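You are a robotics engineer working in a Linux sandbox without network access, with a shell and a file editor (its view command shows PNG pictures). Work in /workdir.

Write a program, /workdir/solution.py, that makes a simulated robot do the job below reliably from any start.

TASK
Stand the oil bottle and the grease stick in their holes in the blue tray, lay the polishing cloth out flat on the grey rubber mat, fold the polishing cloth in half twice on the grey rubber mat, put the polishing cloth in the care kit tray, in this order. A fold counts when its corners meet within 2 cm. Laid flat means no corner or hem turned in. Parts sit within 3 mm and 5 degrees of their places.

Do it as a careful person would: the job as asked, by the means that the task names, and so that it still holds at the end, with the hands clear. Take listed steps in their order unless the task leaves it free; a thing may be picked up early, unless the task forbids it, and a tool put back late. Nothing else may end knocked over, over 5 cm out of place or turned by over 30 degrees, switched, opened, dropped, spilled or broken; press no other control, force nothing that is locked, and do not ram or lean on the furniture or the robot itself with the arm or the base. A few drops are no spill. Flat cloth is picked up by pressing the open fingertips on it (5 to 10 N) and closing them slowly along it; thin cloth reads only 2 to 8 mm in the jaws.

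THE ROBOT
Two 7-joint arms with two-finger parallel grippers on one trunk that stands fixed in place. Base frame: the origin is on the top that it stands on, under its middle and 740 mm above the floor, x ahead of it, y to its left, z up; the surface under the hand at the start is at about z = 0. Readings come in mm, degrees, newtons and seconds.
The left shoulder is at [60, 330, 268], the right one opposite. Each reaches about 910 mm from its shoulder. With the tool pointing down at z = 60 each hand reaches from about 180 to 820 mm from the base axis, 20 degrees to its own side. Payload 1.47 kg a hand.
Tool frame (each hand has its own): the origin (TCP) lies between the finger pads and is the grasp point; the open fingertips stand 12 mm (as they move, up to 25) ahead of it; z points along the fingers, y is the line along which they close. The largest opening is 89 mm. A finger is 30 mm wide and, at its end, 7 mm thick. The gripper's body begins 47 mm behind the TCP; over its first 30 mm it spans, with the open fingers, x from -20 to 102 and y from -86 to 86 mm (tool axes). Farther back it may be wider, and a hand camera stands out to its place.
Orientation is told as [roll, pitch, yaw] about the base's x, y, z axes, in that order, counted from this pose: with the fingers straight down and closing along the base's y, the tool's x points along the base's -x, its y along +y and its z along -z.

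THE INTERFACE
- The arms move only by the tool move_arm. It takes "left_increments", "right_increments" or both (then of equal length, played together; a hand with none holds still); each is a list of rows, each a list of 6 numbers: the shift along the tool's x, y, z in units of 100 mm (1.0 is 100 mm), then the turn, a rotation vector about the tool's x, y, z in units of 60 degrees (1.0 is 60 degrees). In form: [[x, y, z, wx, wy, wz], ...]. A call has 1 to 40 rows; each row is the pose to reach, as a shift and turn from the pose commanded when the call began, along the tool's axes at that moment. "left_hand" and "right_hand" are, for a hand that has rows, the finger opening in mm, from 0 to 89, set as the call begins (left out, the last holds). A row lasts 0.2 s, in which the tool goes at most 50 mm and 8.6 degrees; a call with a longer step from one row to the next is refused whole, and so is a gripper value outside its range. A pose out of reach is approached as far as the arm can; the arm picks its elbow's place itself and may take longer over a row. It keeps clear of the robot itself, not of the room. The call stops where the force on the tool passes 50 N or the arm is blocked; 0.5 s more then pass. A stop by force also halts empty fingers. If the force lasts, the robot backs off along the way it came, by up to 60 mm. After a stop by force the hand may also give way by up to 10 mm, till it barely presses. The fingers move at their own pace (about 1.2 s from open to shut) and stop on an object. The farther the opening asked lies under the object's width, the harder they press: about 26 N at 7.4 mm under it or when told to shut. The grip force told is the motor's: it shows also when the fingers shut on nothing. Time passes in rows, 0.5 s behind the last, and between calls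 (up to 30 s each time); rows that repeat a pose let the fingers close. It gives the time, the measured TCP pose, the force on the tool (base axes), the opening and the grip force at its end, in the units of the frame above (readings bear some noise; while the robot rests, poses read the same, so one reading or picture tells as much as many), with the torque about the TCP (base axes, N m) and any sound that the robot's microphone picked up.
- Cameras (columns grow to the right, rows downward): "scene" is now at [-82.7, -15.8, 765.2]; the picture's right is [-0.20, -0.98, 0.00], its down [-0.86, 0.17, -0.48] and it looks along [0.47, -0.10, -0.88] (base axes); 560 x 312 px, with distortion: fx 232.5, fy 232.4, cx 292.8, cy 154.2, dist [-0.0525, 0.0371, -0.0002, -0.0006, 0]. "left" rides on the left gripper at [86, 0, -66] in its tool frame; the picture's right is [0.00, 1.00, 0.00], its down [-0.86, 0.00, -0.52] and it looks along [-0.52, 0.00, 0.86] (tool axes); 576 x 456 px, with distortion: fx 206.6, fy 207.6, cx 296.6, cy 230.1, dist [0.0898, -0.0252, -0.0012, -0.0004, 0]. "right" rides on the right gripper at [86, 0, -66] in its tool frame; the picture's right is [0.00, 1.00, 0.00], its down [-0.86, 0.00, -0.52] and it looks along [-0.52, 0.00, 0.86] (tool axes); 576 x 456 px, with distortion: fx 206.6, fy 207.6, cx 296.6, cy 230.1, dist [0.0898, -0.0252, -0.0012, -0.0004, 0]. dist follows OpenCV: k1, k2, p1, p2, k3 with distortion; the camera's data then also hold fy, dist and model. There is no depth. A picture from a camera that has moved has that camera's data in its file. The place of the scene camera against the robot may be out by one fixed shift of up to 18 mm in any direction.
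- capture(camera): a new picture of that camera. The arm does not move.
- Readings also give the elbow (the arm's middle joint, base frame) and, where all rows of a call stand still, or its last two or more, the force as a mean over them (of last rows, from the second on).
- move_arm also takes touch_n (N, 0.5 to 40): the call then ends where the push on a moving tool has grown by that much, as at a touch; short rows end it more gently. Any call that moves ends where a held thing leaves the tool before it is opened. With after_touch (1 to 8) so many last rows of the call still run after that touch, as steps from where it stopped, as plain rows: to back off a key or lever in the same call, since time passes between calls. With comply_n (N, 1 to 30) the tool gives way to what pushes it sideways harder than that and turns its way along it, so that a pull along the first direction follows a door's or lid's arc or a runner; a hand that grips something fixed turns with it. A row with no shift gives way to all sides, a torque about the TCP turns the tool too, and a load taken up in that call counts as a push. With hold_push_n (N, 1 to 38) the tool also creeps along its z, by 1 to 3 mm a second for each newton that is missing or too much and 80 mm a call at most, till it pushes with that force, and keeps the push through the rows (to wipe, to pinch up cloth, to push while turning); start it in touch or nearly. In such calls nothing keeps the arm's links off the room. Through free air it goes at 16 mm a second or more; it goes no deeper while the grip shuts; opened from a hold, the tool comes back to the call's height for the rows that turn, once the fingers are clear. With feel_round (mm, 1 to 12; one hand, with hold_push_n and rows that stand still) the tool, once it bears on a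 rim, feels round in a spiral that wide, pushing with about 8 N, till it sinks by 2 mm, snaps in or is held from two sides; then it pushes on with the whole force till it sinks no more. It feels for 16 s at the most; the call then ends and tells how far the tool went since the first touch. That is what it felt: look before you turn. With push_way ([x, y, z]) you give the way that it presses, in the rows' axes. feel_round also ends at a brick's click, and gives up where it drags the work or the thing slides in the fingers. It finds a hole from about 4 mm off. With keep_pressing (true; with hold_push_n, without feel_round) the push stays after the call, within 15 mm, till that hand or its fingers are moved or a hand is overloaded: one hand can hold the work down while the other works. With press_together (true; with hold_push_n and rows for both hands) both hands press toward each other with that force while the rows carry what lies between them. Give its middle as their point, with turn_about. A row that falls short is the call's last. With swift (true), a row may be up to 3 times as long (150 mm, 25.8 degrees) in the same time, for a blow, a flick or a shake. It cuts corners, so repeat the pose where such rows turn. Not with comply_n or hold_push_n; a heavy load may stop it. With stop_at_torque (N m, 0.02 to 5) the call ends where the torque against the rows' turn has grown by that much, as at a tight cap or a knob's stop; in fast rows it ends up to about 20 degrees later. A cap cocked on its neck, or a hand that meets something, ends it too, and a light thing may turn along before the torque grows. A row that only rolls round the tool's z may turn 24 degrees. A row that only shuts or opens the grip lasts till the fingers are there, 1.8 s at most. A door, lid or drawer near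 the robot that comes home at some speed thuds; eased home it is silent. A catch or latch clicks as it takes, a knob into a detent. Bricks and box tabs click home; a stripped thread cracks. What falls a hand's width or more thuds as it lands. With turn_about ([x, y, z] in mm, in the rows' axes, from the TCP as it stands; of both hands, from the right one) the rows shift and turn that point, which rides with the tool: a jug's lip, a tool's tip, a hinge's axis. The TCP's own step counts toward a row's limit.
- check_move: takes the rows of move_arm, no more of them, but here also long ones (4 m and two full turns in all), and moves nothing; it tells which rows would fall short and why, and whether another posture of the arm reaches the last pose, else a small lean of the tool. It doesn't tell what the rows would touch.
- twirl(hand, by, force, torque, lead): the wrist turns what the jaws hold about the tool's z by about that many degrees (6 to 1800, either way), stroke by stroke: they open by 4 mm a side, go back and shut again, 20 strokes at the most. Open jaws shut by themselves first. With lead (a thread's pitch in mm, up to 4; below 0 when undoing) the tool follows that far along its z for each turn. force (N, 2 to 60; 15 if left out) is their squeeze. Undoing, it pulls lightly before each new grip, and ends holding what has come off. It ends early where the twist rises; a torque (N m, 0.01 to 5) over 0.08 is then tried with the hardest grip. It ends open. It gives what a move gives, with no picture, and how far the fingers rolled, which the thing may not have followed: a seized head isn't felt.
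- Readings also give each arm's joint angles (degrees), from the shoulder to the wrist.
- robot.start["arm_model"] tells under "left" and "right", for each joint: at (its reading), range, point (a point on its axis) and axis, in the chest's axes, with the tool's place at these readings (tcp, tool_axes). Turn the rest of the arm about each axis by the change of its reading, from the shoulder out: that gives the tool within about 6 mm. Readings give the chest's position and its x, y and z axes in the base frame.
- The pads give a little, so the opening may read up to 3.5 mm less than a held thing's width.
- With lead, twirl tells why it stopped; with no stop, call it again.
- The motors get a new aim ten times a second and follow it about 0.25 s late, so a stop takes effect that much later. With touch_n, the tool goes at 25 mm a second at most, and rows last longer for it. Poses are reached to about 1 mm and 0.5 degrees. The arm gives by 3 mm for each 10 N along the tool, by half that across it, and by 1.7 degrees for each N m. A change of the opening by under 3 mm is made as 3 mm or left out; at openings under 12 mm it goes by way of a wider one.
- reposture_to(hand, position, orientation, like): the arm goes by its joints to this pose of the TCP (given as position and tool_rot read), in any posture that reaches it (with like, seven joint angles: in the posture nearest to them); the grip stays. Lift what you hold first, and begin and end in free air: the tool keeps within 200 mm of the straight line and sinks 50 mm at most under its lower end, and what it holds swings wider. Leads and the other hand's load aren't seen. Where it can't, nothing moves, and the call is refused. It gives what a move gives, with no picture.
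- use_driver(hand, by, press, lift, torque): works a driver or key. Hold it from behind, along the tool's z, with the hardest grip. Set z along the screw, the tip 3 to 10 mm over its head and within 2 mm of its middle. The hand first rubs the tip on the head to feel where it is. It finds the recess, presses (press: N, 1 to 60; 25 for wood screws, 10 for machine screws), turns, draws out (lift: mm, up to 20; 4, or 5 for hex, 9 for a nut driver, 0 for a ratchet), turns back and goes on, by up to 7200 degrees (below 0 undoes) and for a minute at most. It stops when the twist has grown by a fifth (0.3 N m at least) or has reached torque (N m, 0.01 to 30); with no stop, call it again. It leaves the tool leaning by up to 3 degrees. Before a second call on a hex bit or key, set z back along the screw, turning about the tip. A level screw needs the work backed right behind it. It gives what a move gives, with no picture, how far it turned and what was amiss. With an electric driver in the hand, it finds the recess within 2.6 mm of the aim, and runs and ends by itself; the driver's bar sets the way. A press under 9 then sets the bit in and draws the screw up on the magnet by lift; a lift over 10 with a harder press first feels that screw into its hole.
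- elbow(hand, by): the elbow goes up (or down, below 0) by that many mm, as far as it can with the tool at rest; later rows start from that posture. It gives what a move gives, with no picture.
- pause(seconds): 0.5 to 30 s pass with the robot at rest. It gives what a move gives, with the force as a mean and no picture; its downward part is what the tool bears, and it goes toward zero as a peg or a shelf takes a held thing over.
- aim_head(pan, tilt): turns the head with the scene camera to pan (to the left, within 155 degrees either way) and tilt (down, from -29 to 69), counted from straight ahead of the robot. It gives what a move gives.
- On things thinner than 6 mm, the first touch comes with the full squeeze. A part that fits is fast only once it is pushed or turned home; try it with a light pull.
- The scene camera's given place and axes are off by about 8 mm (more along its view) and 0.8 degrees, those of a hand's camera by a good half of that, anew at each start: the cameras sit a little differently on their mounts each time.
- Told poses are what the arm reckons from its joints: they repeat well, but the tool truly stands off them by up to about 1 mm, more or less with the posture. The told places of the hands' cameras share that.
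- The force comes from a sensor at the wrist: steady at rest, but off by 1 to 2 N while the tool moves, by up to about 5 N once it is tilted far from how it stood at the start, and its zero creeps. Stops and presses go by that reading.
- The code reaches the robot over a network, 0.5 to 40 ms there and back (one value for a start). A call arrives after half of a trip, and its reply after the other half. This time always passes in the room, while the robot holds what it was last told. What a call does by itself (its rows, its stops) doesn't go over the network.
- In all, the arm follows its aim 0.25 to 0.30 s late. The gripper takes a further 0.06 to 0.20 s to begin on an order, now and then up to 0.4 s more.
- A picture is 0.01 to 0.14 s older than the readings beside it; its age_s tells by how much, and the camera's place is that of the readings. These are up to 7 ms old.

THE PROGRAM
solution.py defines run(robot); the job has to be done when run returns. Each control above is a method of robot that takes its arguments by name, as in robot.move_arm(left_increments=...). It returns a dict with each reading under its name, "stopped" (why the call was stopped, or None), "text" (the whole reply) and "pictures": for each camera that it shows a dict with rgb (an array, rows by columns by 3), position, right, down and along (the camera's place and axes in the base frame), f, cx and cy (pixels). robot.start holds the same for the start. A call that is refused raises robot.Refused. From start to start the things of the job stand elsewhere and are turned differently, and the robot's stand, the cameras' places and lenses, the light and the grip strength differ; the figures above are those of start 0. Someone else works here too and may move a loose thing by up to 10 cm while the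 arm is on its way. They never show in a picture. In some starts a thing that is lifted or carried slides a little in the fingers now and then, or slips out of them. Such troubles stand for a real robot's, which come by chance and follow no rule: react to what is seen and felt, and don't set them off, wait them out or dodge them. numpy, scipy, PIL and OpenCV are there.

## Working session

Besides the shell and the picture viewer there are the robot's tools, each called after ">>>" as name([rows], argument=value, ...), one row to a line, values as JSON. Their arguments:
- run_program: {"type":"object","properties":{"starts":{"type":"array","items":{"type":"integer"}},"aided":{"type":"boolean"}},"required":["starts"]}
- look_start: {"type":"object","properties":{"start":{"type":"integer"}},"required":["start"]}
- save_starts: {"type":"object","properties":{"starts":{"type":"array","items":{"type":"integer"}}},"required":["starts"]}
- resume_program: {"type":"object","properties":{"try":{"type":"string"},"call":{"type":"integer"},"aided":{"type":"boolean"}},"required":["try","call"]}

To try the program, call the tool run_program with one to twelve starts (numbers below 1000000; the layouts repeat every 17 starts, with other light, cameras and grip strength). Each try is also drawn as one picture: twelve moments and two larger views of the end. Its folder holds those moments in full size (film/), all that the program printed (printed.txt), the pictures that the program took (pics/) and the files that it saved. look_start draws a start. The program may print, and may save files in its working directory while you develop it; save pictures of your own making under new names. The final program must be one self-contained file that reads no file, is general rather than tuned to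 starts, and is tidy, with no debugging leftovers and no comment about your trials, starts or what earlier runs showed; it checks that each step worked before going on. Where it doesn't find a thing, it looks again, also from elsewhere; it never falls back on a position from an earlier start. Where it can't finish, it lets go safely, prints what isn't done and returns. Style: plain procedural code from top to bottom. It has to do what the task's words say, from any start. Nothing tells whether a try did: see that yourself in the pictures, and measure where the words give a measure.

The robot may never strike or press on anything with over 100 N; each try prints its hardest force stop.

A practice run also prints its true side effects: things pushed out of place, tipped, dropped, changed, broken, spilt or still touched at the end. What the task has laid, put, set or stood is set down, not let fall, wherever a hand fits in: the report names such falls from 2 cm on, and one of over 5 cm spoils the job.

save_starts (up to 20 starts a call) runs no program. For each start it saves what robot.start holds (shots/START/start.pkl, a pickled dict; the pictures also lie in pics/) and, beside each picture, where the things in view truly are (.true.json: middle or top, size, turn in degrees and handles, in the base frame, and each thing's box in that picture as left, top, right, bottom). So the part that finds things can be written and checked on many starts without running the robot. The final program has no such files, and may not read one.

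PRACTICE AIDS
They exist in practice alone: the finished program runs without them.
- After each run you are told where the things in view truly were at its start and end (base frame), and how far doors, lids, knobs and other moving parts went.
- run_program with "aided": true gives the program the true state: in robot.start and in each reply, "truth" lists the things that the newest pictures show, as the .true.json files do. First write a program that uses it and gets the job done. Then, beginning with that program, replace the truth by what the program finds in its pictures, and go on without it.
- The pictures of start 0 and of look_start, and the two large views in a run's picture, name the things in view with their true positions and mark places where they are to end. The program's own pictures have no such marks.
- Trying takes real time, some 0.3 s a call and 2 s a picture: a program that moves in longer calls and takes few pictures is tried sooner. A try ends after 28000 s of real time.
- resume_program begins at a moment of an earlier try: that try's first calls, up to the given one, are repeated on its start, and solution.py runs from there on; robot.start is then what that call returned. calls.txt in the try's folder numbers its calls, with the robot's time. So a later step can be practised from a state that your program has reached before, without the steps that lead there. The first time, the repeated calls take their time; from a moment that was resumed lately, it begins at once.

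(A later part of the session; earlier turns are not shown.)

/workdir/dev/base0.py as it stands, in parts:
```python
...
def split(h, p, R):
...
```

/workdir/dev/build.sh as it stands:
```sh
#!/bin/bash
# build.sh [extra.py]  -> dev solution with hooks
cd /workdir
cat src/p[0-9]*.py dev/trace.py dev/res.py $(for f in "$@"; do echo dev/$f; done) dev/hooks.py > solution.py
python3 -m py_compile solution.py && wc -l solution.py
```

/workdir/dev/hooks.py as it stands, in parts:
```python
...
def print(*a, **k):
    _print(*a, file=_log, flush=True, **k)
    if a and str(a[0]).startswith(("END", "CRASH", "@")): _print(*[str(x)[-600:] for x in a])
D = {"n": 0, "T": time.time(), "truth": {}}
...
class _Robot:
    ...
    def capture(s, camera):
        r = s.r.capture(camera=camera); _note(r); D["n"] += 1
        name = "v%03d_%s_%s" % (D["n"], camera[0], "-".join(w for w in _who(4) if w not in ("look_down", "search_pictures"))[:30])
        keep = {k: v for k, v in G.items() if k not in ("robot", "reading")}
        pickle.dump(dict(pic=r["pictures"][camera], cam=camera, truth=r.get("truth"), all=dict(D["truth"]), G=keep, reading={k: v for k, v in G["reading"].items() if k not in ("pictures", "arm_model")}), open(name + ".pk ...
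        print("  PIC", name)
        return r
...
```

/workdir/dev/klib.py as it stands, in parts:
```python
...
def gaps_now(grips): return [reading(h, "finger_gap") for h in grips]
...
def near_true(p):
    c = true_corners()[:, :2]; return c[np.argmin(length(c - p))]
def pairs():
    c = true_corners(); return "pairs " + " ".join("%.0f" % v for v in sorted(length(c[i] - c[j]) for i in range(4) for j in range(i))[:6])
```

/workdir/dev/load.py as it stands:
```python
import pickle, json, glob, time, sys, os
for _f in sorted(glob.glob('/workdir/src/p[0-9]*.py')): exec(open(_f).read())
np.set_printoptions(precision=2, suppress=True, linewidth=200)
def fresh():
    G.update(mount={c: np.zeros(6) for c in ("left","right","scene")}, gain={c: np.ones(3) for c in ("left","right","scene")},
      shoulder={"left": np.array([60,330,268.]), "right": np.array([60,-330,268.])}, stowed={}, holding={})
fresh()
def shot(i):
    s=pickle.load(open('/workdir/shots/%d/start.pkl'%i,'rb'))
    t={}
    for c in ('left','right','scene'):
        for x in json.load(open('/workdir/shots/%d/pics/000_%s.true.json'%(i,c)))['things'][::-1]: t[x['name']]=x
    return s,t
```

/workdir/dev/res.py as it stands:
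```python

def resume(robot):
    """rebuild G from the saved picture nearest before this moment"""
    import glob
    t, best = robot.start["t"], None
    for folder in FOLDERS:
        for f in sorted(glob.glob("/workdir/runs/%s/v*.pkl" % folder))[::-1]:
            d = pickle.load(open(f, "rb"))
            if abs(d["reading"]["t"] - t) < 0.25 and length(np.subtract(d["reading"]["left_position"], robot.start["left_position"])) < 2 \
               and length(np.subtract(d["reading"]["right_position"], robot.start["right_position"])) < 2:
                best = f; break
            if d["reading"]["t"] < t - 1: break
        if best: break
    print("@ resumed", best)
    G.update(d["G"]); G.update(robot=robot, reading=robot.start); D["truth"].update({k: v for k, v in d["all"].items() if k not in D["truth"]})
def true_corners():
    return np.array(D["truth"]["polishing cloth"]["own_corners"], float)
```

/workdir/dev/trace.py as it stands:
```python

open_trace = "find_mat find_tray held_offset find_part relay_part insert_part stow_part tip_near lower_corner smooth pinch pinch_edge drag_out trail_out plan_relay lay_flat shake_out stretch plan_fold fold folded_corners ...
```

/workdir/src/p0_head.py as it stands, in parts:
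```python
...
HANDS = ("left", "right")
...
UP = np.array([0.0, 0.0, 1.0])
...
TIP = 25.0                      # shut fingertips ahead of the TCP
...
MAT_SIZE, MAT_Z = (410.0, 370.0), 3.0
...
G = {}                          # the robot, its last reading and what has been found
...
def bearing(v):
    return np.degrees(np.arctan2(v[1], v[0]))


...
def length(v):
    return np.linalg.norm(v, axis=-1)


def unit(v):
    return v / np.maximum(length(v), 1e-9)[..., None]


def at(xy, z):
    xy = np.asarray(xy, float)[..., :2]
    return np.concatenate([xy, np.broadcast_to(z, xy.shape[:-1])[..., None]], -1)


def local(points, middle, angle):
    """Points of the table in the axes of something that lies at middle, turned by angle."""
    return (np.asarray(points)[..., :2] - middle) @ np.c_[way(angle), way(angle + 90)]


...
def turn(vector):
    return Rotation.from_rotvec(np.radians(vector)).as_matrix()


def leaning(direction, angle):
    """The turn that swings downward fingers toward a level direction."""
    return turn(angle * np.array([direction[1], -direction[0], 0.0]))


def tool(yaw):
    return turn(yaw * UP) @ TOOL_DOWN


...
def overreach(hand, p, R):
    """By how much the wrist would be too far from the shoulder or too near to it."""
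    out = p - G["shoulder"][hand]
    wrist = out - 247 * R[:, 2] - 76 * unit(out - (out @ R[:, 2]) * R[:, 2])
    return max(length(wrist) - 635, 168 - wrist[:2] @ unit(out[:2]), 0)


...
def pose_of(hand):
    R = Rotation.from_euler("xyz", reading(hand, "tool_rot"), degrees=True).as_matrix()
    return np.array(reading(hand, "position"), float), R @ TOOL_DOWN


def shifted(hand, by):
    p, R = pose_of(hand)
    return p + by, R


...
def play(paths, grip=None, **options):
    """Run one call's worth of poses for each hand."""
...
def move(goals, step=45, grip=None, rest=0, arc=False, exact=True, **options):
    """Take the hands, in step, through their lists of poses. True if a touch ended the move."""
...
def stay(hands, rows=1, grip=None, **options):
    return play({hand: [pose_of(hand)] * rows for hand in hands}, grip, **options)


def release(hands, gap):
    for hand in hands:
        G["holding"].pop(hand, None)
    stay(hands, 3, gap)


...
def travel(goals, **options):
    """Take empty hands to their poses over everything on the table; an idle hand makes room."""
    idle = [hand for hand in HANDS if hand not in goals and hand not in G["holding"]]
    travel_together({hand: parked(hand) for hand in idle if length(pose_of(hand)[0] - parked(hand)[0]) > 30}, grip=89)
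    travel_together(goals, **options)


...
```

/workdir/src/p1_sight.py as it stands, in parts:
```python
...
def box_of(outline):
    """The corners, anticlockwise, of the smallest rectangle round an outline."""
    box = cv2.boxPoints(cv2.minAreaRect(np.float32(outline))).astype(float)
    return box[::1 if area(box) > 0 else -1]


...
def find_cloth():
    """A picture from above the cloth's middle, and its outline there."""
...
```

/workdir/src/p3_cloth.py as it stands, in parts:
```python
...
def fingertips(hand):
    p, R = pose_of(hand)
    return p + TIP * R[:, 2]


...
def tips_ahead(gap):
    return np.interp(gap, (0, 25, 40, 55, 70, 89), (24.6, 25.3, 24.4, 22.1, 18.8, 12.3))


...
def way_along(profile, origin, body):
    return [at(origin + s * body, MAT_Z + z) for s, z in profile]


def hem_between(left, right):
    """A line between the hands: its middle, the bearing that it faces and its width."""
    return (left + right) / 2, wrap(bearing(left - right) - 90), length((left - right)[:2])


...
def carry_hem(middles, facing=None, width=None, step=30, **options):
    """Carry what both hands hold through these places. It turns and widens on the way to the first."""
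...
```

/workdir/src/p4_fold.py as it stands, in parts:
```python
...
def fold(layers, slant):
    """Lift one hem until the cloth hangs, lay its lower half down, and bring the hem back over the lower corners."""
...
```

```bash
cd /workdir; cat dev/tv2.py dev/crop.py dev/x4.py dev/z4.py; python3 - <<'E'
import pickle,glob
f=sorted(glob.glob('runs/051_start4/v*.pkl'))[-1]
d=pickle.load(open(f,'rb'))
for k,v in d['all'].items(): print(k, v)
E
```

```text
# tv2.py cols half cell files... -> tmp/a.png top views about the true cloth centre (x up, y left)
exec(open('/workdir/dev/load.py').read())
def view(f,half,cell,mid=None,z=4):
    d=pickle.load(open(f,'rb')); G.update(d['G']); pic=prepared(d['pic'],d['cam'])
    t=[x for x in d['truth'] or [] if x['name']=='polishing cloth']
    t=t[0] if t else d['all'].get('polishing cloth')
    if mid is None: mid=t['centre'][:2] if t and half>150 else d['reading'][d['cam']+'_position'][:2] if t else G['cloth']
    ground=grid(mid,half,cell); rc=project(pic,at(ground,z))
    im=np.stack([map_coordinates(pic['rgb'][...,k],rc,order=1) for k in (2,1,0)],-1).clip(0,255).astype(np.uint8).copy()
    for k,c in enumerate(t['own_corners'] if t else []):
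        cv2.circle(im,tuple(np.int32(np.round((np.array(c[:2])-ground[0,0])/cell))[::-1].tolist()),4,[(0,0,255),(255,0,0),(255,0,255),(0,0,0)][k],1,cv2.LINE_AA)
    im=im[::-1,::-1].copy()
    lab=f.split('/')[-2].replace('_start',':')+' '+os.path.basename(f)[1:6]+' '+os.path.basename(f)[7:-4].replace('look_at_cloth-','')[:14]
    cv2.putText(im,lab,(3,12),0,0.4,(0,0,0),3);cv2.putText(im,lab,(3,12),0,0.4,(255,255,255),1)
    return im
def sheet(ims,cols):
    while len(ims)%cols: ims.append(np.zeros_like(ims[0]))
    cv2.imwrite('/workdir/tmp/a.png',np.vstack([np.hstack(ims[k:k+cols]) for k in range(0,len(ims),cols)]))
if __name__=='__main__' and len(sys.argv)>4:
    sheet([view(f,float(sys.argv[2]),float(sys.argv[3])) for f in sys.argv[4:]],int(sys.argv[1]))
# crop.py cols scale files -> tmp/a.png : crops around the fingertips of hand pictures
import sys,pickle,cv2,numpy as np,os
cols=int(sys.argv[1]); sc=float(sys.argv[2]); ims=[]
for f in sys.argv[3:]:
    im=pickle.load(open(f,'rb'))['pic']['rgb'][110:350,160:430,::-1]; im=cv2.resize(im,None,fx=sc,fy=sc,interpolation=cv2.INTER_CUBIC)
    lab=f.split('/')[-2].replace('_start',':')+' '+os.path.basename(f)[1:6]; cv2.putText(im,lab,(3,12),0,0.45,(0,0,0),3);cv2.putText(im,lab,(3,12),0,0.45,(255,255,255),1); ims.append(im)
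while len(ims)%cols: ims.append(np.zeros_like(ims[0]))
cv2.imwrite('/workdir/tmp/a.png',np.vstack([np.hstack(ims[k:k+cols]) for k in range(0,len(ims),cols)]))
LIMIT = 760
def pairs():
    c = true_corners(); return "pairs " + " ".join("%.0f" % v for v in sorted(length(c[i] - c[j]) for i in range(4) for j in range(i))[:6])
def _after(name, text):
    f = globals()[name]
    def _w(*a, **k):
        if G["reading"]["t"] > LIMIT and name in ("shake_out", "lay_again"): raise SystemError("time")
        out = f(*a, **k)
        print(text(*a), "t%.0f" % G["reading"]["t"], _cloth(), pairs())
        return out
    globals()[name] = _w
_after("shake_out", lambda *a: "# shaken")
_after("lay_again", lambda *a: "# relaid")
_after("lies_flat", lambda p, o: "# FLAT? " + _fmt(flat_report(p, o)))
_after("fold", lambda n, s: "# FOLD%d" % n)
_after("stow_cloth", lambda: "# STOWED")
_stow = stow_cloth
def stow_cloth():
    _stow(); find_cloth()
FOLDERS = ["051_start4"]
def run(robot):
    resume(robot)
    N, R, L, F = [near_true(p) for p in np.array([(265, 12), (496, -232), (506, 247), (732, 4)], float)]
    grips, goals = flip_grips({"left": L, "right": F}, {"left": N, "right": R}, 45)
    pinch_true(grips, 1)
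    grips, top = flip(1, goals); report("flipped", grips)
    unroll(grips, 1, top)
    smooth(grips, 24); report("smoothed", grips)
    for h in grips: capture(h)
    print("@ FOLD1", pairs())
    picture, outline = find_cloth()
    box = box_of(outline); mid = lambda p: box[np.argmin(length(box - p))]
    grips, goals = flip_grips({"left": mid((R + F) / 2), "right": R}, {"left": mid((N + L) / 2), "right": N}, 25)
    pinch_true(grips, 2)
    grips, top = flip(2, goals); report("flipped", grips)
    unroll(grips, 2, top)
    smooth(grips, 24); report("smoothed", grips)
    for h in grips: capture(h)
    print("@ FOLD2", pairs())
    find_cloth()
rail oil bottle {'name': 'rail oil bottle', 'centre': [616.0, 278.0, 53.0], 'size': [32.0, 32.0, 94.0], 'yaw': -119.0, 'tilt': 0, 'foot_top_z': [6.0, 100.0]}
grease stick {'name': 'grease stick', 'centre': [712.0, 374.0, 38.0], 'size': [22.0, 22.0, 64.0], 'yaw': -105.0, 'tilt': 0, 'foot_top_z': [6.0, 70.0]}
polishing cloth {'name': 'polishing cloth', 'centre': [775.0, 222.0, 13.0], 'corners': [[799.0, 329.0, 39.0], [665.0, 252.0, 11.0], [758.0, 101.0, 6.0], [890.0, 201.0, 5.0]], 'top_z': 51.0, 'own_corners': [[687.0, 178.0, 9.0], [758.0, 101.0, 6.0], [761.0, 101.0, 5.0], [804.0, 117.0, 5.0]], 'lies_open': 0.27}
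grey rubber mat {'name': 'grey rubber mat', 'top': [491.0, 4.0, 3.0], 'size': [410.0, 370.0], 'yaw': 45.0}
care kit tray bay {'name': 'care kit tray', 'top': [767.0, 223.0, 4.0], 'size': [224.0, 224.0], 'yaw': 45.0}
spare bearing bin {'name': 'spare bearing bin', 'centre': [445.0, 643.0, 35.0], 'size': [202.0, 142.0, 70.0], 'yaw': 47.0, 'tilt': 0, 'foot_top_z': [0.0, 70.0]}
ball bearing {'name': 'ball bearing', 'centre': [469.0, 623.0, 11.0], 'size': [42.0, 42.0, 13.0], 'yaw': 52.0, 'tilt': 0, 'foot_top_z': [4.0, 17.0]}
care kit tray {'name': 'care kit tray', 'centre': [746.0, 244.0, 15.0], 'size': [234.0, 294.0, 30.0], 'yaw': 45.0, 'tilt': 0, 'foot_top_z': [0.0, 30.0]}
parts box {'name': 'parts box', 'centre': [-51.0, 180.0, 23.0], 'size': [96.0, 64.0, 46.0], 'yaw': 43.0, 'tilt': 0, 'foot_top_z': [0.0, 46.0]}
```

```bash
cd /workdir; cat > dev/an2.py <<'E'
import re,sys,glob,json,numpy as np
def way(a): return np.array([np.cos(np.radians(a)),np.sin(np.radians(a))])
def C(l):
    m=re.search(r'C (\[\[.*?\]\])',l); return np.array(json.loads(m.group(1)),float) if m else None
def hands(l): return {h:np.array(p.split(),float) for h,p in re.findall(r'\| ([lr]) \[([^\]]*)\]',l)}
for d in sys.argv[1:]:
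    L=open(d+'/log.txt').read().split('\n')
    for i,l in enumerate(L):
        if not l.startswith('>> fold (2'): continue
        j=max(k for k in range(i) if L[k].startswith('>> plan_fold'))
        seg=L[j:i]; print(d)
        c=C([x for x in seg if 'carry_hem' in x and C(x) is not None][1]); low=np.argsort(c[:,2])[:2]; top=np.argsort(c[:,2])[2:]
        pin=[x for x in seg if 'move_arm<pinch' in x]
        for x in [pin[0],pin[-1]]+[x for x in seg if 'carry_hem' in x and C(x) is not None][:3]:
            h=hands(x); c=C(x); ac=h['l'][:2]-h['r'][:2]; ac/=np.linalg.norm(ac); B=np.c_[[ac[1],-ac[0]],ac]; o=h['l']
            print('   z%4.0f w%4.0f'%(o[2],np.linalg.norm(h['l']-h['r'])),*['(%4.0f %4.0f z%3.0f)'%(*((c[k,:2]-o[:2])@B),c[k,2]) for k in [*sorted(top),*sorted(low)]],re.findall(r' g([\d.]+)/',x),sorted(top),sorted(low))
E
python3 dev/an2.py runs/051_start{0,1,4,6,8,9,11} | sed 's/np.int64//g'
```

```text
runs/051_start0
   z  33 w 148 ( -14    9 z 13) ( -22  -11 z 13) ( 294   12 z 12) ( 306   29 z  4) ['56.9', '56.5'] [(0), (3)] [(1), (2)]
   z  29 w 125 (   3    7 z 33) (  -4  -10 z 20) ( 273   16 z 12) ( 286   33 z  4) ['3.2', '4.0'] [(0), (3)] [(1), (2)]
   z 343 w 123 (   3    7 z347) (  -5  -10 z334) (  -3  -17 z 19) ( -27   -6 z 14) ['2.9', '3.6'] [(0), (3)] [(1), (2)]
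   z 347 w 122 (   3    7 z352) (  -6  -10 z338) (  21  -16 z 23) (   5   -2 z 17) ['2.9', '3.6'] [(0), (3)] [(1), (2)]
   z 142 w 123 (   3    6 z147) (  -5  -10 z133) (-249  -17 z  4) (-253  -12 z  9) ['2.9', '3.6'] [(0), (3)] [(1), (2)]
runs/051_start1
   z  33 w 135 ( -19 -143 z  9) (   4 -134 z  4) ( 315 -163 z  6) ( 321 -163 z  4) ['56.5', '56.7'] [(0), (3)] [(1), (2)]
   z  33 w 113 (   1 -117 z 11) (  -1 -111 z  4) ( 291 -149 z  6) ( 298 -149 z  4) ['4.4', '9.7'] [(0), (3)] [(1), (2)]
   z 343 w 110 (   3 -118 z333) (  -1 -108 z321) ( -13 -169 z 43) ( -22 -170 z 34) ['2.7', '3.6'] [(0), (3)] [(1), (2)]
   z 348 w 110 (   3 -118 z334) (  -6 -111 z316) (  30 -165 z 43) (  27 -164 z 34) ['2.7', '3.6'] [(0), (3)] [(1), (2)]
   z 144 w 112 (   3 -121 z129) (  -6 -113 z111) (-221 -165 z  9) (-237 -157 z  4) ['2.7', '3.6'] [(0), (3)] [(1), (2)]
runs/051_start4
   z  33 w 153 (   8  -15 z  5) ( -15    9 z  4) ( 317   10 z 12) ( 317    9 z  9) ['56.4', '56.8'] [(1), (2)] [(0), (3)]
   z  29 w 127 (  -3   -7 z 20) (   3    0 z  4) ( 293   22 z 12) ( 292   21 z  9) ['3.2', '3.2'] [(1), (2)] [(0), (3)]
   z 340 w 126 (  -4   -6 z331) (   0    2 z315) (  10   43 z 31) (  -2   10 z 16) ['3.2', '2.9'] [(1), (2)] [(0), (3)]
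   z 349 w 125 (  -4   -6 z340) (   1    3 z324) (  35   54 z 42) (  24   23 z 26) ['3.2', '2.9'] [(1), (2)] [(0), (3)]
   z 143 w 124 (  -4   -6 z134) (  -0    2 z118) (-238   47 z  5) (-250   16 z 12) ['3.2', '2.9'] [(1), (2)] [(0), (3)]
runs/051_start6
   z  34 w 150 (  -7    9 z  4) ( -11    5 z  4) ( 318    8 z  4) ( 319   19 z  9) ['56.8', '56.8'] [(0), (3)] [(1), (2)]
   z  29 w 130 (   7   11 z 22) (  -3  -10 z 20) ( 294   25 z  4) ( 294   35 z  9) ['3.9', '12.9'] [(0), (3)] [(1), (2)]
   z 341 w 121 (   5   12 z334) (  -4   -9 z332) (  -9   10 z  7) (  12   37 z 22) ['3.1', '2.8'] [(0), (3)] [(1), (2)]
   z 348 w 122 (   5   12 z341) (  -5   -9 z338) (  10    6 z 12) (  23   44 z 28) ['3.1', '2.8'] [(0), (3)] [(1), (2)]
   z 143 w 123 (   4   12 z136) (  -4   -9 z133) (-264    9 z  4) (-241   57 z  9) ['3.1', '2.8'] [(0), (3)] [(1), (2)]
runs/051_start8
   z  34 w 145 ( -14   -5 z  4) (  -6    9 z  5) ( 321   -2 z  4) ( 323   -8 z 12) ['56.8', '56.8'] [(1), (2)] [(0), (3)]
   z  30 w 122 (  -6  -15 z  4) (   4    5 z  7) ( 295   15 z  4) ( 296   10 z 12) ['6.4', '3.6'] [(1), (2)] [(0), (3)]
   z 341 w 119 (  -7  -16 z316) (   2    7 z315) (  14  -61 z  4) (  11  -23 z 19) ['2.8', '3.6'] [(1), (2)] [(0), (3)]
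   z 349 w 117 (  -8  -15 z323) (   3    7 z323) (  12  -52 z  7) (  28  -16 z 26) ['2.8', '3.2'] [(1), (2)] [(0), (3)]
   z 142 w 116 (  -8  -15 z117) (   2    7 z116) (-258  -54 z  6) (-232  -18 z 15) ['2.8', '3.2'] [(1), (2)] [(0), (3)]
runs/051_start9
   z  33 w 143 ( -11    3 z  4) ( -11   11 z  4) ( 318    2 z  8) ( 319   22 z  4) ['56.4', '56.7'] [(0), (3)] [(1), (2)]
   z  32 w 119 (  -1   -5 z  8) (   2   -1 z 11) ( 295   21 z 10) ( 293   38 z  4) ['4.7', '5.7'] [(0), (3)] [(1), (2)]
   z 339 w 115 (  -2   -3 z315) (   0    0 z319) (  24  -27 z 10) (  14   22 z 10) ['2.9', '4.7'] [(0), (3)] [(1), (2)]
   z 349 w 114 (  -2   -4 z325) (  -0   -0 z329) (  27  -29 z 15) (  34   23 z 21) ['2.9', '3.9'] [(0), (3)] [(1), (2)]
   z 141 w 113 (  -3   -4 z117) (  -1   -0 z121) (-272  -24 z  4) (-253   20 z 10) ['2.9', '3.9'] [(0), (3)] [(1), (2)]
runs/051_start11
   z  34 w 146 (  -6   11 z 19) ( -13   -6 z 15) ( 319    7 z  6) ( 323    1 z  9) ['56.8', '56.8'] [(2), (3)] [(0), (1)]
   z  30 w 125 (   5   12 z 33) (  -6  -14 z 26) ( 297   15 z  6) ( 298    9 z 10) ['4.4', '3.3'] [(2), (3)] [(0), (1)]
   z 342 w 122 (   6   11 z346) (  -7  -13 z339) (   4  -27 z 15) (  12  -31 z 15) ['3.3', '3.3'] [(2), (3)] [(0), (1)]
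   z 348 w 121 (   5   12 z353) (  -6  -13 z345) (  18  -26 z 21) (  19  -30 z 21) ['3.3', '2.9'] [(2), (3)] [(0), (1)]
   z 142 w 122 (   6   11 z146) (  -6  -13 z139) (-246  -34 z 11) (-241  -31 z  4) ['3.3', '2.9'] [(2), (3)] [(0), (1)]
```

```bash
cd /workdir
cat > dev/mlib.py <<'E'
def ridge_pose(hand, spot, yaw, gap, z):
    pitched = (tool(yaw) @ turn((0, pitch, 0)) for pitch in sorted(range(-32, 33, 4), key=abs))
    R = min(pitched, key=lambda R: overreach(hand, at(spot, MAT_Z + TIP), R))
    return at(spot, z) - tips_ahead(gap) * R[:, 2], R
def ridge_pinch(grips, gaps, push=7, above=6):
    travel({h: ridge_pose(h, *g, gaps[0], 70) for h, g in grips.items()}, grip=gaps[0], rest=1, exact=False)
    move({h: [ridge_pose(h, *g, gaps[0], z) for z in (24, MAT_Z + above)] for h, g in grips.items()}, step=25)
    stay(grips, 5, hold_push_n=push)
    for before, gap in itertools.pairwise(gaps):
        z = {h: fingertips(h)[2] + TIP - tips_ahead(before) for h in grips}
        play({h: [ridge_pose(h, *g, o, z[h]) for o in ((before + gap) / 2, gap)] for h, g in grips.items()}, gap, hold_push_n=push)
        if globals().get("VERBOSE"): print("@ gap", gap, rel())
    for h in grips: G["holding"][h] = 1.0
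def rel(o=None, ang=None):
    o, ang = (FRAME if o is None else (o, ang))
    return " ".join("(%3.0f %3.0f z%2.0f)" % (*local(p[:2], o, ang), p[2]) for p in true_corners()) + " top %d" % D["truth"]["polishing cloth"]["top_z"]
def pat(spots, yaws, z, gap=0, lift=24):
    """spots: hand -> list of xy"""
    travel({h: ridge_pose(h, s[0], yaws[h], gap, 60) for h, s in spots.items()}, grip=gap, rest=1, exact=False)
    for k in range(0, len(spots[list(spots)[0]]), 6):
        play({h: [ridge_pose(h, p, yaws[h], gap, z + up) for p in s[k:k + 6] for up in (lift, lift, 0, 0, 0, lift)] for h, s in spots.items()})
    move({h: [shifted(h, 40 * UP)] for h in spots})
def spine_of(outline, toward):
    """ends of the box side that lies farthest toward a direction"""
    box = box_of(outline); k = np.argmax([(box[i] + box[(i + 1) % 4]) @ toward for i in range(4)])
    return box[k], box[(k + 1) % 4]
def press_spine(outline, toward, z, inside=7):
    a, b = spine_of(outline, toward); inward = way(bearing(b - a) + 90)
    l, r = sorted((a, b), key=lambda p: -p[1]); along = unit(r - l); n = length(r - l)
    edge = outline[np.abs((outline - a) @ inward) < 25]
    def spot(s):
        near = edge[np.abs((edge - l) @ along - s) < 15]
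        return l + s * along + (np.sort((near - a) @ inward)[:20].mean() + inside) * inward
    ss = np.linspace(16, n / 2 - 16, 5)
    pat({"left": [spot(s) for s in ss], "right": [spot(s + n / 2) for s in ss]}, {"left": bearing(along), "right": bearing(-along)}, z)
E
cat > dev/m1.py <<'E'
FOLDERS = ["051_start4"]
VERBOSE = True
def run(robot):
    global FRAME
    resume(robot)
    N, R, L, F = [near_true(p) for p in np.array([(265, 12), (496, -232), (506, 247), (732, 4)], float)]
    ml, mr = (N + L) / 2, (R + F) / 2
    along = unit(mr - ml); facing = bearing(along) + 90; FRAME = ((ml + mr) / 2, facing)
    print("@ flat", rel())
    ridge_pinch({"left": (ml + 22 * along, bearing(along)), "right": (mr - 22 * along, bearing(-along))}, (60, 48, 36, 24, 12, 0))
    print("@ pinched", gaps_now(HANDS)); capture("left"); capture("right")
    middle = hem_between(*map(fingertips, HANDS))[0]
    carry_hem([at(middle, 60), at(middle, 175)], rest=2); print("@ hanging", rel()); capture("scene")
    body = way(facing); end = G["mat"][0] - 70 * body
    carry_hem(way_along([(190, 170)], end, body), rest=2)
    carry_hem(way_along([(160, 130), (25, 45), (0, 24)], end, body), rest=1); print("@ laid", rel(), pairs())
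    release(HANDS, 45); print("@ released", rel(), pairs()); capture("left"); capture("right")
    G["cloth"] = G["mat"][0]
    picture, outline = find_cloth()
    press_spine(outline, -body, MAT_Z + 1.5); print("@ pressed", rel(), pairs())
    find_cloth()
    G["loose"], G["folds"] = body, 1
    fold(2, 25); print("@ FOLD2", rel(), pairs())
    find_cloth()
E
dev/build.sh klib.py mlib.py m1.py
```

```text
1717 solution.py
```

>>> resume_program(try="051_start4", call=139, aided=true)

```text
start 4: the program ran to its end; ended at 369 s after 62 calls; force stops 0; side effects: none; picture: runs/054_start4/film.png
truly, at the start (base frame, mm): rail oil bottle middle [424.0, -268.0, 47.0], turned 171.0 degrees; grease stick middle [254.0, -351.0, 32.0], turned 160.0 degrees; polishing cloth middle [185.0, -189.0, 21.0], its own corners [[85.0, -235.0, 1.0], [143.0, -126.0, 1.0], [287.0, -209.0, 1.0], [263.0, -322.0, 1.0]], 32% lying open; grey rubber mat top [491.0, 4.0, 3.0], turned 45.0 degrees; care kit tray top [767.0, 223.0, 4.0], turned 45.0 degrees
truly, at the end (base frame, mm): rail oil bottle middle [616.0, 278.0, 53.0], turned -119.0 degrees; grease stick middle [712.0, 374.0, 38.0], turned -105.0 degrees; polishing cloth middle [451.0, -4.0, 10.0], its own corners [[373.0, 80.0, 4.0], [412.0, 104.0, 4.0], [384.0, 79.0, 4.0], [397.0, 64.0, 7.0]], 28% lying open; grey rubber mat top [491.0, 4.0, 3.0], turned 45.0 degrees; care kit tray top [767.0, 223.0, 4.0], turned 45.0 degrees; spare bearing bin middle [445.0, 643.0, 35.0], turned 47.0 degrees; ball bearing middle [469.0, 623.0, 11.0], turned 52.0 degrees; ball bearing middle [424.0, 665.0, 11.0], turned 46.0 degrees; ball bearing middle [506.0, 668.0, 11.0], turned 43.0 degrees;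 ball bearing middle [463.0, 705.0, 11.0], turned 42.0 degrees
@ resumed /workdir/runs/051_start4/v032_l_look_at_cloth-find_cloth-flatt.pkl
@ flat (168 170 z 4) (167 -162 z10) (-167 -172 z 4) (-168 164 z 8) top 10
@ gap 48 (164 171 z 4) (167 -162 z10) (-161 -172 z 4) (-163 165 z 8) top 10
@ gap 36 (158 173 z 4) (167 -162 z10) (-155 -172 z 4) (-158 164 z 8) top 18
@ gap 24 (150 175 z 4) (161 -160 z10) (-149 -172 z 4) (-154 164 z 8) top 20
@ gap 12 (146 176 z 4) (156 -160 z10) (-143 -172 z 4) (-151 164 z 8) top 20
@ gap 0 (147 175 z 4) (153 -161 z10) (-144 -173 z 4) (-151 164 z 8) top 20
@ pinched [4.0, 2.9]
@ hanging ( -6 173 z19) (  9 -160 z21) ( -1 -166 z17) (-13 166 z21) top 187
@ laid ( 70 172 z 5) ( 64 -161 z12) ( 62 -167 z 7) ( 64 168 z 4) top 43 pairs 7 8 329 334 335 339
@ released ( 70 172 z 5) ( 64 -161 z12) ( 62 -167 z 7) ( 64 168 z 4) top 17 pairs 7 8 329 334 335 339
@ pressed ( 69 171 z 5) ( 64 -162 z12) ( 62 -167 z 7) ( 64 168 z 4) top 12 pairs 6 7 330 334 335 339
@ FOLD2 (-43 139 z 4) (  2 130 z 4) (-36 131 z 4) (-36 111 z 7) top 39 pairs 11 20 29 38 43 46
END C [[373,80,4],[412,104,4],[384,79,4],[397,64,7]] top 39 open 0.28 r [616 278  53] t0 g [712 374  38] t0 real 325
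```

```bash
cd /workdir; ls runs/054_start4/*.pkl; python3 dev/an2.py runs/054_start4 | sed 's/np.int64//g'; python3 dev/tv2.py 3 230 1 runs/054_start4/*find_cloth*.pkl; cp tmp/a.png tmp/b.png; python3 dev/crop.py 4 1.3 runs/054_start4/v00[1245]*.pkl runs/054_start4/*pinch*.pkl runs/054_start4/*lower*.pkl
```

```text
runs/054_start4/v001_l_.pkl
runs/054_start4/v002_r_.pkl
runs/054_start4/v003_s_.pkl
runs/054_start4/v004_l_.pkl
runs/054_start4/v005_r_.pkl
runs/054_start4/v006_l_look_at_cloth-find_cloth.pkl
runs/054_start4/v007_r_look_at_cloth-find_cloth.pkl
runs/054_start4/v008_r_look_at_cloth-find_cloth-folde.pkl
runs/054_start4/v009_l_pinch-fold.pkl
runs/054_start4/v010_r_pinch-fold.pkl
runs/054_start4/v011_l_lower_corner-fold.pkl
runs/054_start4/v012_r_lower_corner-fold.pkl
runs/054_start4/v013_r_look_at_cloth-find_cloth.pkl
runs/054_start4
   z  32 w 153 ( -14    7 z  5) ( -10    3 z  4) ( 320    4 z 12) ( 325    2 z  7) ['56.8', '56.4'] [(0), (3)] [(1), (2)]
   z  29 w 129 (  -0   -3 z 14) (  -2   -9 z  4) ( 296   13 z 12) ( 302   12 z  7) ['4.4', '4.4'] [(0), (3)] [(1), (2)]
   z 343 w 126 (  -2   -3 z329) (  -5   -8 z318) (  14   14 z 17) ( -10   -7 z  4) ['3.6', '4.0'] [(0), (3)] [(1), (2)]
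   z 349 w 127 (  -3   -3 z334) (  -5   -8 z323) (  24   11 z 22) (   6  -18 z  3) ['3.6', '4.0'] [(0), (3)] [(1), (2)]
   z 141 w 127 (  -3   -3 z127) (  -5   -8 z116) (-253   16 z  4) (-275  -14 z 10) ['3.6', '4.0'] [(0), (3)] [(1), (2)]
```

View /workdir/tmp/b.png

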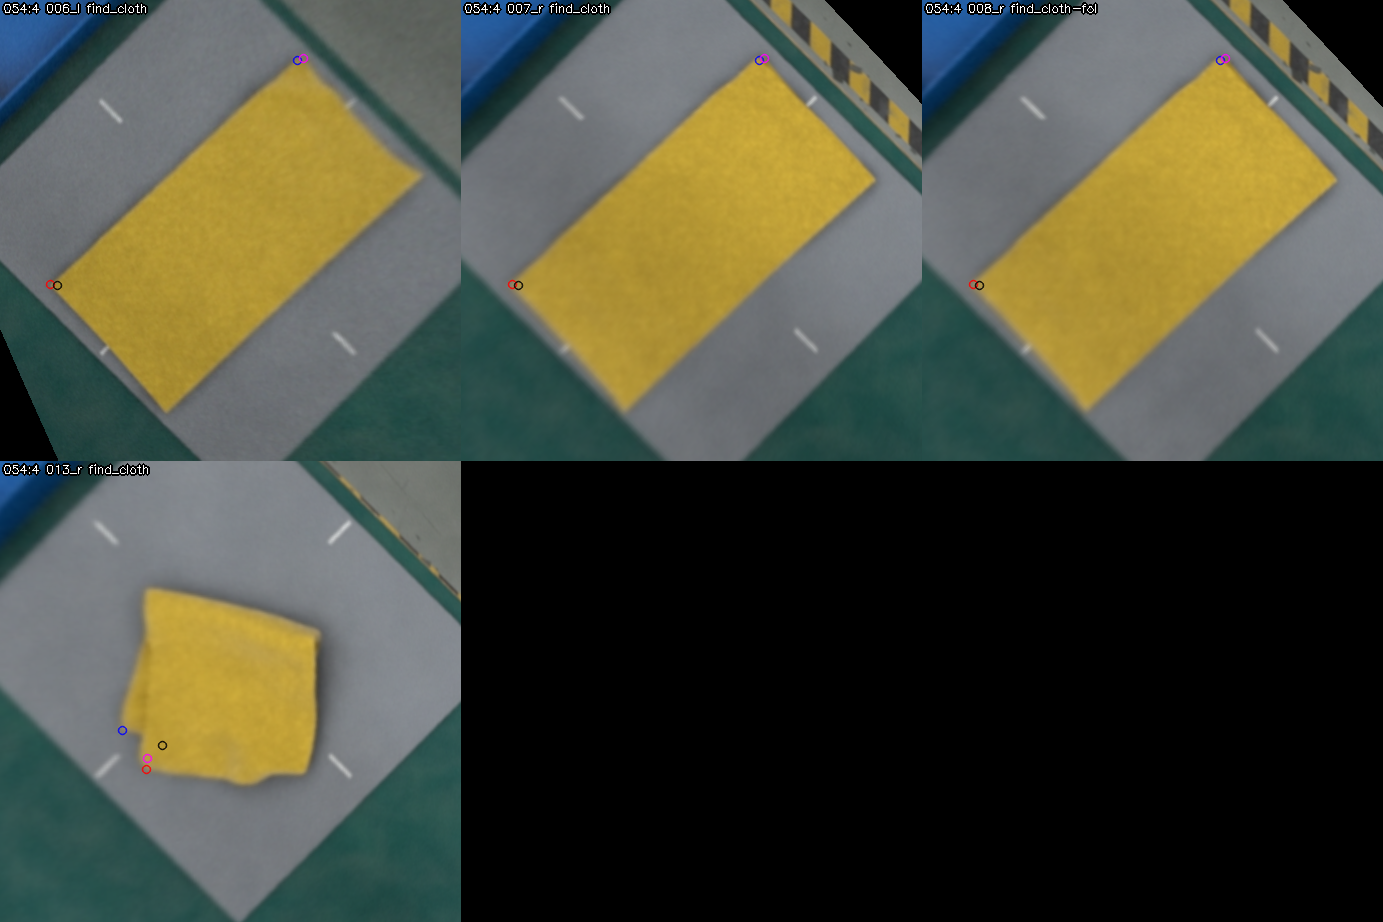

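View /workdir/tmp/a.png

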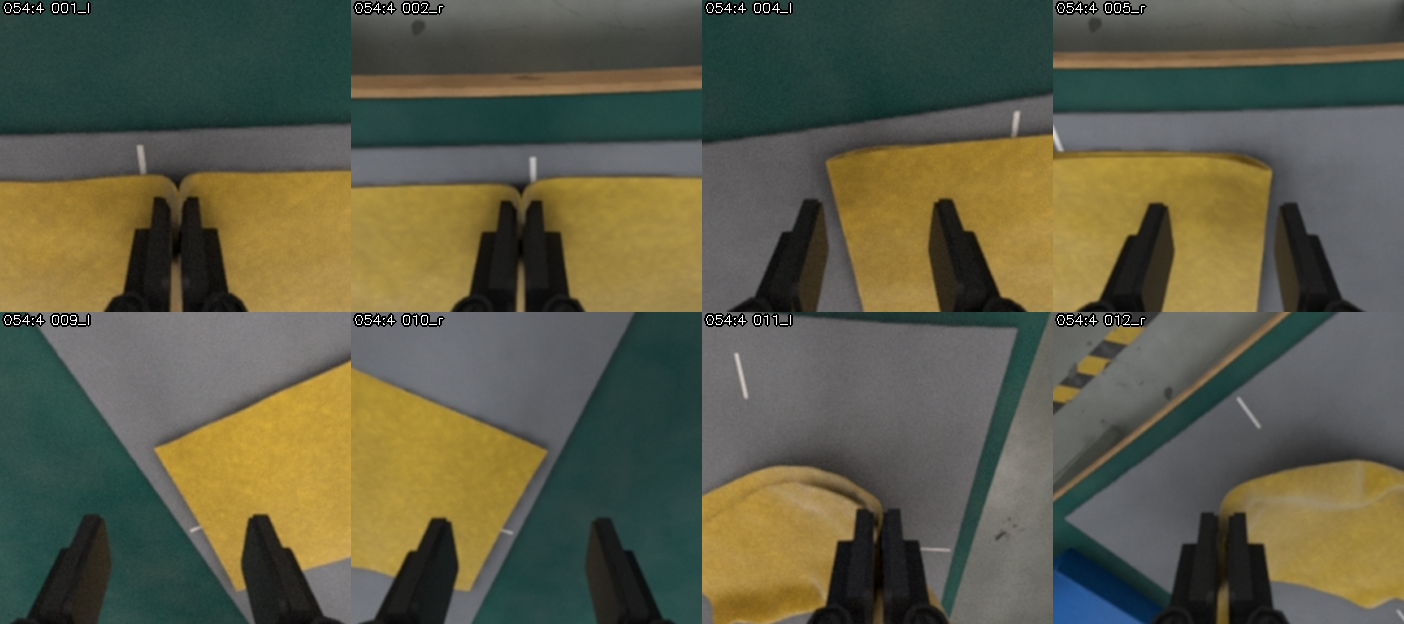

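```bash
cd /workdir
cat >> dev/mlib.py <<'E'
def fold1_ridge(ml, mr, shift=-70, inset=22):
    global FRAME
    along = unit(mr - ml); facing = bearing(along) + 90; FRAME = ((ml + mr) / 2, facing)
    ridge_pinch({"left": (ml + inset * along, bearing(along)), "right": (mr - inset * along, bearing(-along))}, (60, 48, 36, 24, 12, 0))
    middle = hem_between(*map(fingertips, HANDS))[0]
    body = way(facing); end = G["mat"][0] + shift * body
    carry_hem([at(middle, 60), at(middle, 175)] + way_along([(190, 170)], end, body), rest=1)
    carry_hem(way_along([(160, 130), (25, 45), (0, 24)], end, body), rest=1)
    release(HANDS, 45); print("@ FOLD1", rel(), pairs())
    G["cloth"] = G["mat"][0]
    return body
E
cat > dev/m2.py <<'E'
FOLDERS = ["051_start4"]
def run(robot):
    global FRAME, VERBOSE
    resume(robot)
    N, R, L, F = [near_true(p) for p in np.array([(265, 12), (496, -232), (506, 247), (732, 4)], float)]
    body = fold1_ridge((N + L) / 2, (R + F) / 2)
    picture, outline = find_cloth()
    O, M = np.mean(spine_of(outline, -body), 0), np.mean(spine_of(outline, body), 0)
    along = unit(O - M); facing = bearing(along) + 90; FRAME = ((O + M) / 2, facing)
    print("@ strip", O, M, rel()); VERBOSE = True
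    spine, loose = {"right": (O - 18 * along, bearing(-along))}, {"left": (M + 22 * along, bearing(along))}
    travel({h: ridge_pose(h, *g, 70, 45) for h, g in {**spine, **loose}.items()}, grip=70, rest=1)
    G["holding"]["left"] = 0
    ridge_pinch(spine, (70, 58, 46, 34, 22, 11, 0), 8, 10); capture("left"); capture("right")
    for up in (20, 20):
        move({"right": [shifted("right", up * UP)]}, rest=1); print("@ up", rel()); capture("left")
    ridge_pinch(loose, (70, 58, 46, 34, 22, 11, 0), 8, 10); capture("left")
    print("@ pinched", gaps_now(HANDS))
    middle = hem_between(*map(fingertips, HANDS))[0]
    body = way(facing); end = G["mat"][0] - 70 * body
    move({h: [shifted(h, (80 - fingertips(h)[2]) * UP)] for h in HANDS})
    carry_hem([at(middle, 175)], rest=2); print("@ hanging", rel()); capture("left"); capture("right")
    carry_hem(way_along([(190, 170)], end, body), rest=1)
    carry_hem(way_along([(160, 130), (25, 48), (0, 28)], end, body), rest=1)
    release(HANDS, 45); print("@ FOLD2", rel(), pairs())
    find_cloth()
E
dev/build.sh klib.py mlib.py m2.py
```

```text
1730 solution.py
```

>>> resume_program(try="051_start4", call=139, aided=true)

```text
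start 4: the program ran to its end; ended at 344 s after 56 calls; force stops 0; side effects: none; picture: runs/055_start4/film.png
truly, at the start (base frame, mm): rail oil bottle middle [424.0, -268.0, 47.0], turned 171.0 degrees; grease stick middle [254.0, -351.0, 32.0], turned 160.0 degrees; polishing cloth middle [185.0, -189.0, 21.0], its own corners [[85.0, -235.0, 1.0], [143.0, -126.0, 1.0], [287.0, -209.0, 1.0], [263.0, -322.0, 1.0]], 32% lying open; grey rubber mat top [491.0, 4.0, 3.0], turned 45.0 degrees; care kit tray top [767.0, 223.0, 4.0], turned 45.0 degrees
truly, at the end (base frame, mm): rail oil bottle middle [616.0, 278.0, 53.0], turned -119.0 degrees; grease stick middle [712.0, 374.0, 38.0], turned -105.0 degrees; polishing cloth middle [474.0, 20.0, 11.0], its own corners [[569.0, 51.0, 5.0], [577.0, 39.0, 13.0], [597.0, 0.0, 7.0], [584.0, 7.0, 4.0]], 27% lying open; grey rubber mat top [491.0, 4.0, 3.0], turned 45.0 degrees; care kit tray top [767.0, 223.0, 4.0], turned 45.0 degrees; spare bearing bin middle [445.0, 643.0, 35.0], turned 47.0 degrees; ball bearing middle [469.0, 623.0, 11.0], turned 52.0 degrees; ball bearing middle [424.0, 665.0, 11.0], turned 46.0 degrees; ball bearing middle [506.0, 668.0, 11.0], turned 43.0 degrees; ball bearing middle [463.0, 705.0, 11.0], turned 42.0 degrees
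@ resumed /workdir/runs/051_start4/v032_l_look_at_cloth-find_cloth-flatt.pkl
@ FOLD1 ( 68 172 z 5) ( 61 -162 z11) ( 57 -169 z 7) ( 62 167 z 4) top 20 pairs 8 8 329 334 336 341
@ strip [422.3 -62.5] [548.4  54.8] (-171  86 z 5) (163  80 z11) (170  77 z 7) (-166  80 z 4) top 20
@ gap 58 (-170  83 z 5) (163  78 z13) (170  77 z 7) (-166  80 z 4) top 22
@ gap 46 (-168  78 z 5) (159  73 z13) (170  74 z 7) (-166  79 z 4) top 23
@ gap 34 (-165  75 z 6) (155  70 z13) (169  70 z 7) (-166  77 z 4) top 29
@ gap 22 (-161  72 z 6) (153  65 z13) (169  65 z 7) (-167  74 z 4) top 32
@ gap 11 (-159  70 z 7) (151  60 z13) (167  60 z 7) (-166  72 z 4) top 42
@ gap 0 (-156  64 z 7) (151  59 z13) (167  59 z 7) (-166  66 z 4) top 38
@ up (-152  62 z 7) (148  56 z13) (165  57 z 7) (-163  65 z 4) top 47
@ up (-149  57 z 7) (145  53 z13) (162  54 z 7) (-158  60 z 4) top 65
@ gap 58 (-140  64 z 7) (141  56 z12) (162  54 z 7) (-158  60 z 4) top 65
@ gap 46 (-134  68 z 6) (138  57 z12) (160  54 z 6) (-158  60 z 4) top 65
@ gap 34 (-128  72 z 5) (132  60 z12) (156  57 z 6) (-158  60 z 4) top 65
@ gap 22 (-122  75 z 4) (127  63 z12) (156  57 z 6) (-158  60 z 4) top 65
@ gap 11 (-120  76 z 4) (120  67 z13) (156  57 z 6) (-157  60 z 4) top 65
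@ gap 0 (-117  77 z 4) (114  70 z12) (153  58 z 6) (-152  62 z 4) top 65
@ pinched [3.6, 8.0]
@ hanging (-18  86 z63) ( 22  73 z66) ( 16  58 z22) (-15  61 z24) top 219
@ FOLD2 ( 17  99 z 5) ( 31  96 z13) ( 73  84 z 7) ( 59  80 z 4) top 54 pairs 15 16 34 44 46 58
END C [[569,51,5],[577,39,13],[597,0,7],[584,7,4]] top 39 open 0.27 r [616 278  53] t0 g [712 374  38] t0 real 293
```

```bash
cd /workdir; ls runs/055_start4/*.pkl; python3 dev/crop.py 4 1.3 runs/055_start4/v00[2-9]*.pkl
```

```text
runs/055_start4/v001_l_look_at_cloth-find_cloth.pkl
runs/055_start4/v002_l_.pkl
runs/055_start4/v003_r_.pkl
runs/055_start4/v004_l_.pkl
runs/055_start4/v005_l_.pkl
runs/055_start4/v006_l_.pkl
runs/055_start4/v007_l_.pkl
runs/055_start4/v008_r_.pkl
runs/055_start4/v009_r_look_at_cloth-find_cloth.pkl
```

View /workdir/tmp/a.png

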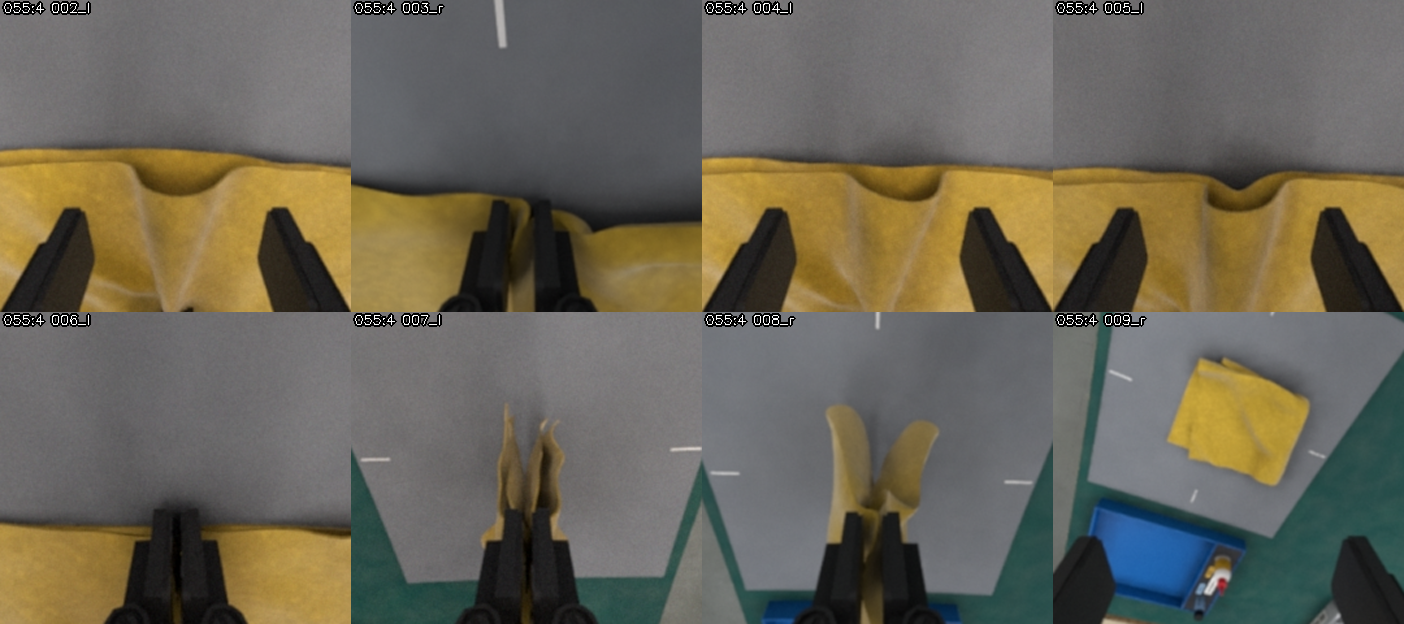

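```bash
cd /workdir
grep -n "capture" runs/055_start4/calls.txt | tail -12 | cut -c1-100
cat >> dev/mlib.py <<'E'
def edge_pose(hand, spot, yaw, gap, z, pitch):
    """outer edge of the fingertips (camera side) at spot; pitch>0 lifts the inner edge"""
    R = leaning(way(yaw), pitch) @ tool(yaw)
    return at(spot, z) - 15 * R[:, 0] - tips_ahead(gap) * R[:, 2], R
def edge_pinch(hand, spot, yaw, gaps, push, pitch):
    travel({hand: edge_pose(hand, spot, yaw, gaps[0], 60, pitch)}, grip=gaps[0], rest=1, exact=False)
    move({hand: [edge_pose(hand, spot, yaw, gaps[0], z, pitch) for z in (24, 9)]}, step=15)
    stay([hand], 5, hold_push_n=push)
    for before, gap in itertools.pairwise(gaps):
        p, R = pose_of(hand); z = (p + 15 * R[:, 0] + tips_ahead(before) * R[:, 2])[2]
        play({hand: [edge_pose(hand, spot, yaw, o, z, pitch) for o in ((before + gap) / 2, gap)]}, gap, hold_push_n=push)
        print("@ gap", gap, rel())
    G["holding"][hand] = 1.0
def strip_frame(body):
    global FRAME
    picture, outline = find_cloth()
    O, M = np.mean(spine_of(outline, -body), 0), np.mean(spine_of(outline, body), 0)
    along = unit(O - M); facing = bearing(along) + 90; FRAME = ((O + M) / 2, facing)
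    near = outline[np.abs(local(outline, O, facing)[:, 0]) < 35]; near = near[(near - O) @ along > -30]
    O = O + np.mean((near - O) @ along) * along
    print("@ strip", O, M, rel())
    return O, M, along, facing
E
cat > dev/m3.py <<'E'
FOLDERS = ["055_start4"]
def run(robot):
    resume(robot)
    O, M, along, facing = strip_frame(way(45))
    travel({"left": ridge_pose("left", M + 15 * along, bearing(along), 89, 60)}, grip=89); G["holding"]["left"] = 0
    edge_pinch("right", O - 2 * along, bearing(-along), (50, 38, 26, 13, 0), 6, 12); capture("left"); capture("right")
    print("@", gaps_now(HANDS))
    for up in (40, 30, 30):
        move({"right": [shifted("right", up * UP)]}, rest=1, step=15); print("@ up", rel()); capture("left")
    G["holding"].pop("left"); travel({})
    tip = fingertips("right"); yaw = bearing(-along)
    def pose(p, pitch):
        R = leaning(way(yaw), pitch) @ tool(yaw); return p - TIP * R[:, 2], R
    move({"right": [pose(at(tip, 250) - at(40 * along, 0), -15)]}, step=20, rest=2); print("@ hanging", rel()); capture("scene"); capture("right")
    body = way(facing); end = G["mat"][0] - 70 * body + 60 * along
    move({"right": [pose(at(end + s * body - l * along, z), pitch) for s, l, z, pitch in ((190, 100, 245, -15), (160, 80, 180, -10), (25, 10, 48, 5), (0, 0, 28, 10))]}, step=25, rest=1)
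    release(["right"], 45); print("@ FOLD2", rel(), pairs())
    G["cloth"] = G["mat"][0]; find_cloth()
E
dev/build.sh klib.py mlib.py m3.py
```

```text
110:110 218.6 s capture
112:112 221.4 s capture
139:139 265.2 s capture
155:155 297.4 s capture
167:167 313.8 s capture
168:168 313.8 s capture
170:170 314.8 s capture
172:172 315.8 s capture
183:183 327.3 s capture
186:186 330.3 s capture
187:187 330.3 s capture
195:195 344.0 s capture
1744 solution.py
```

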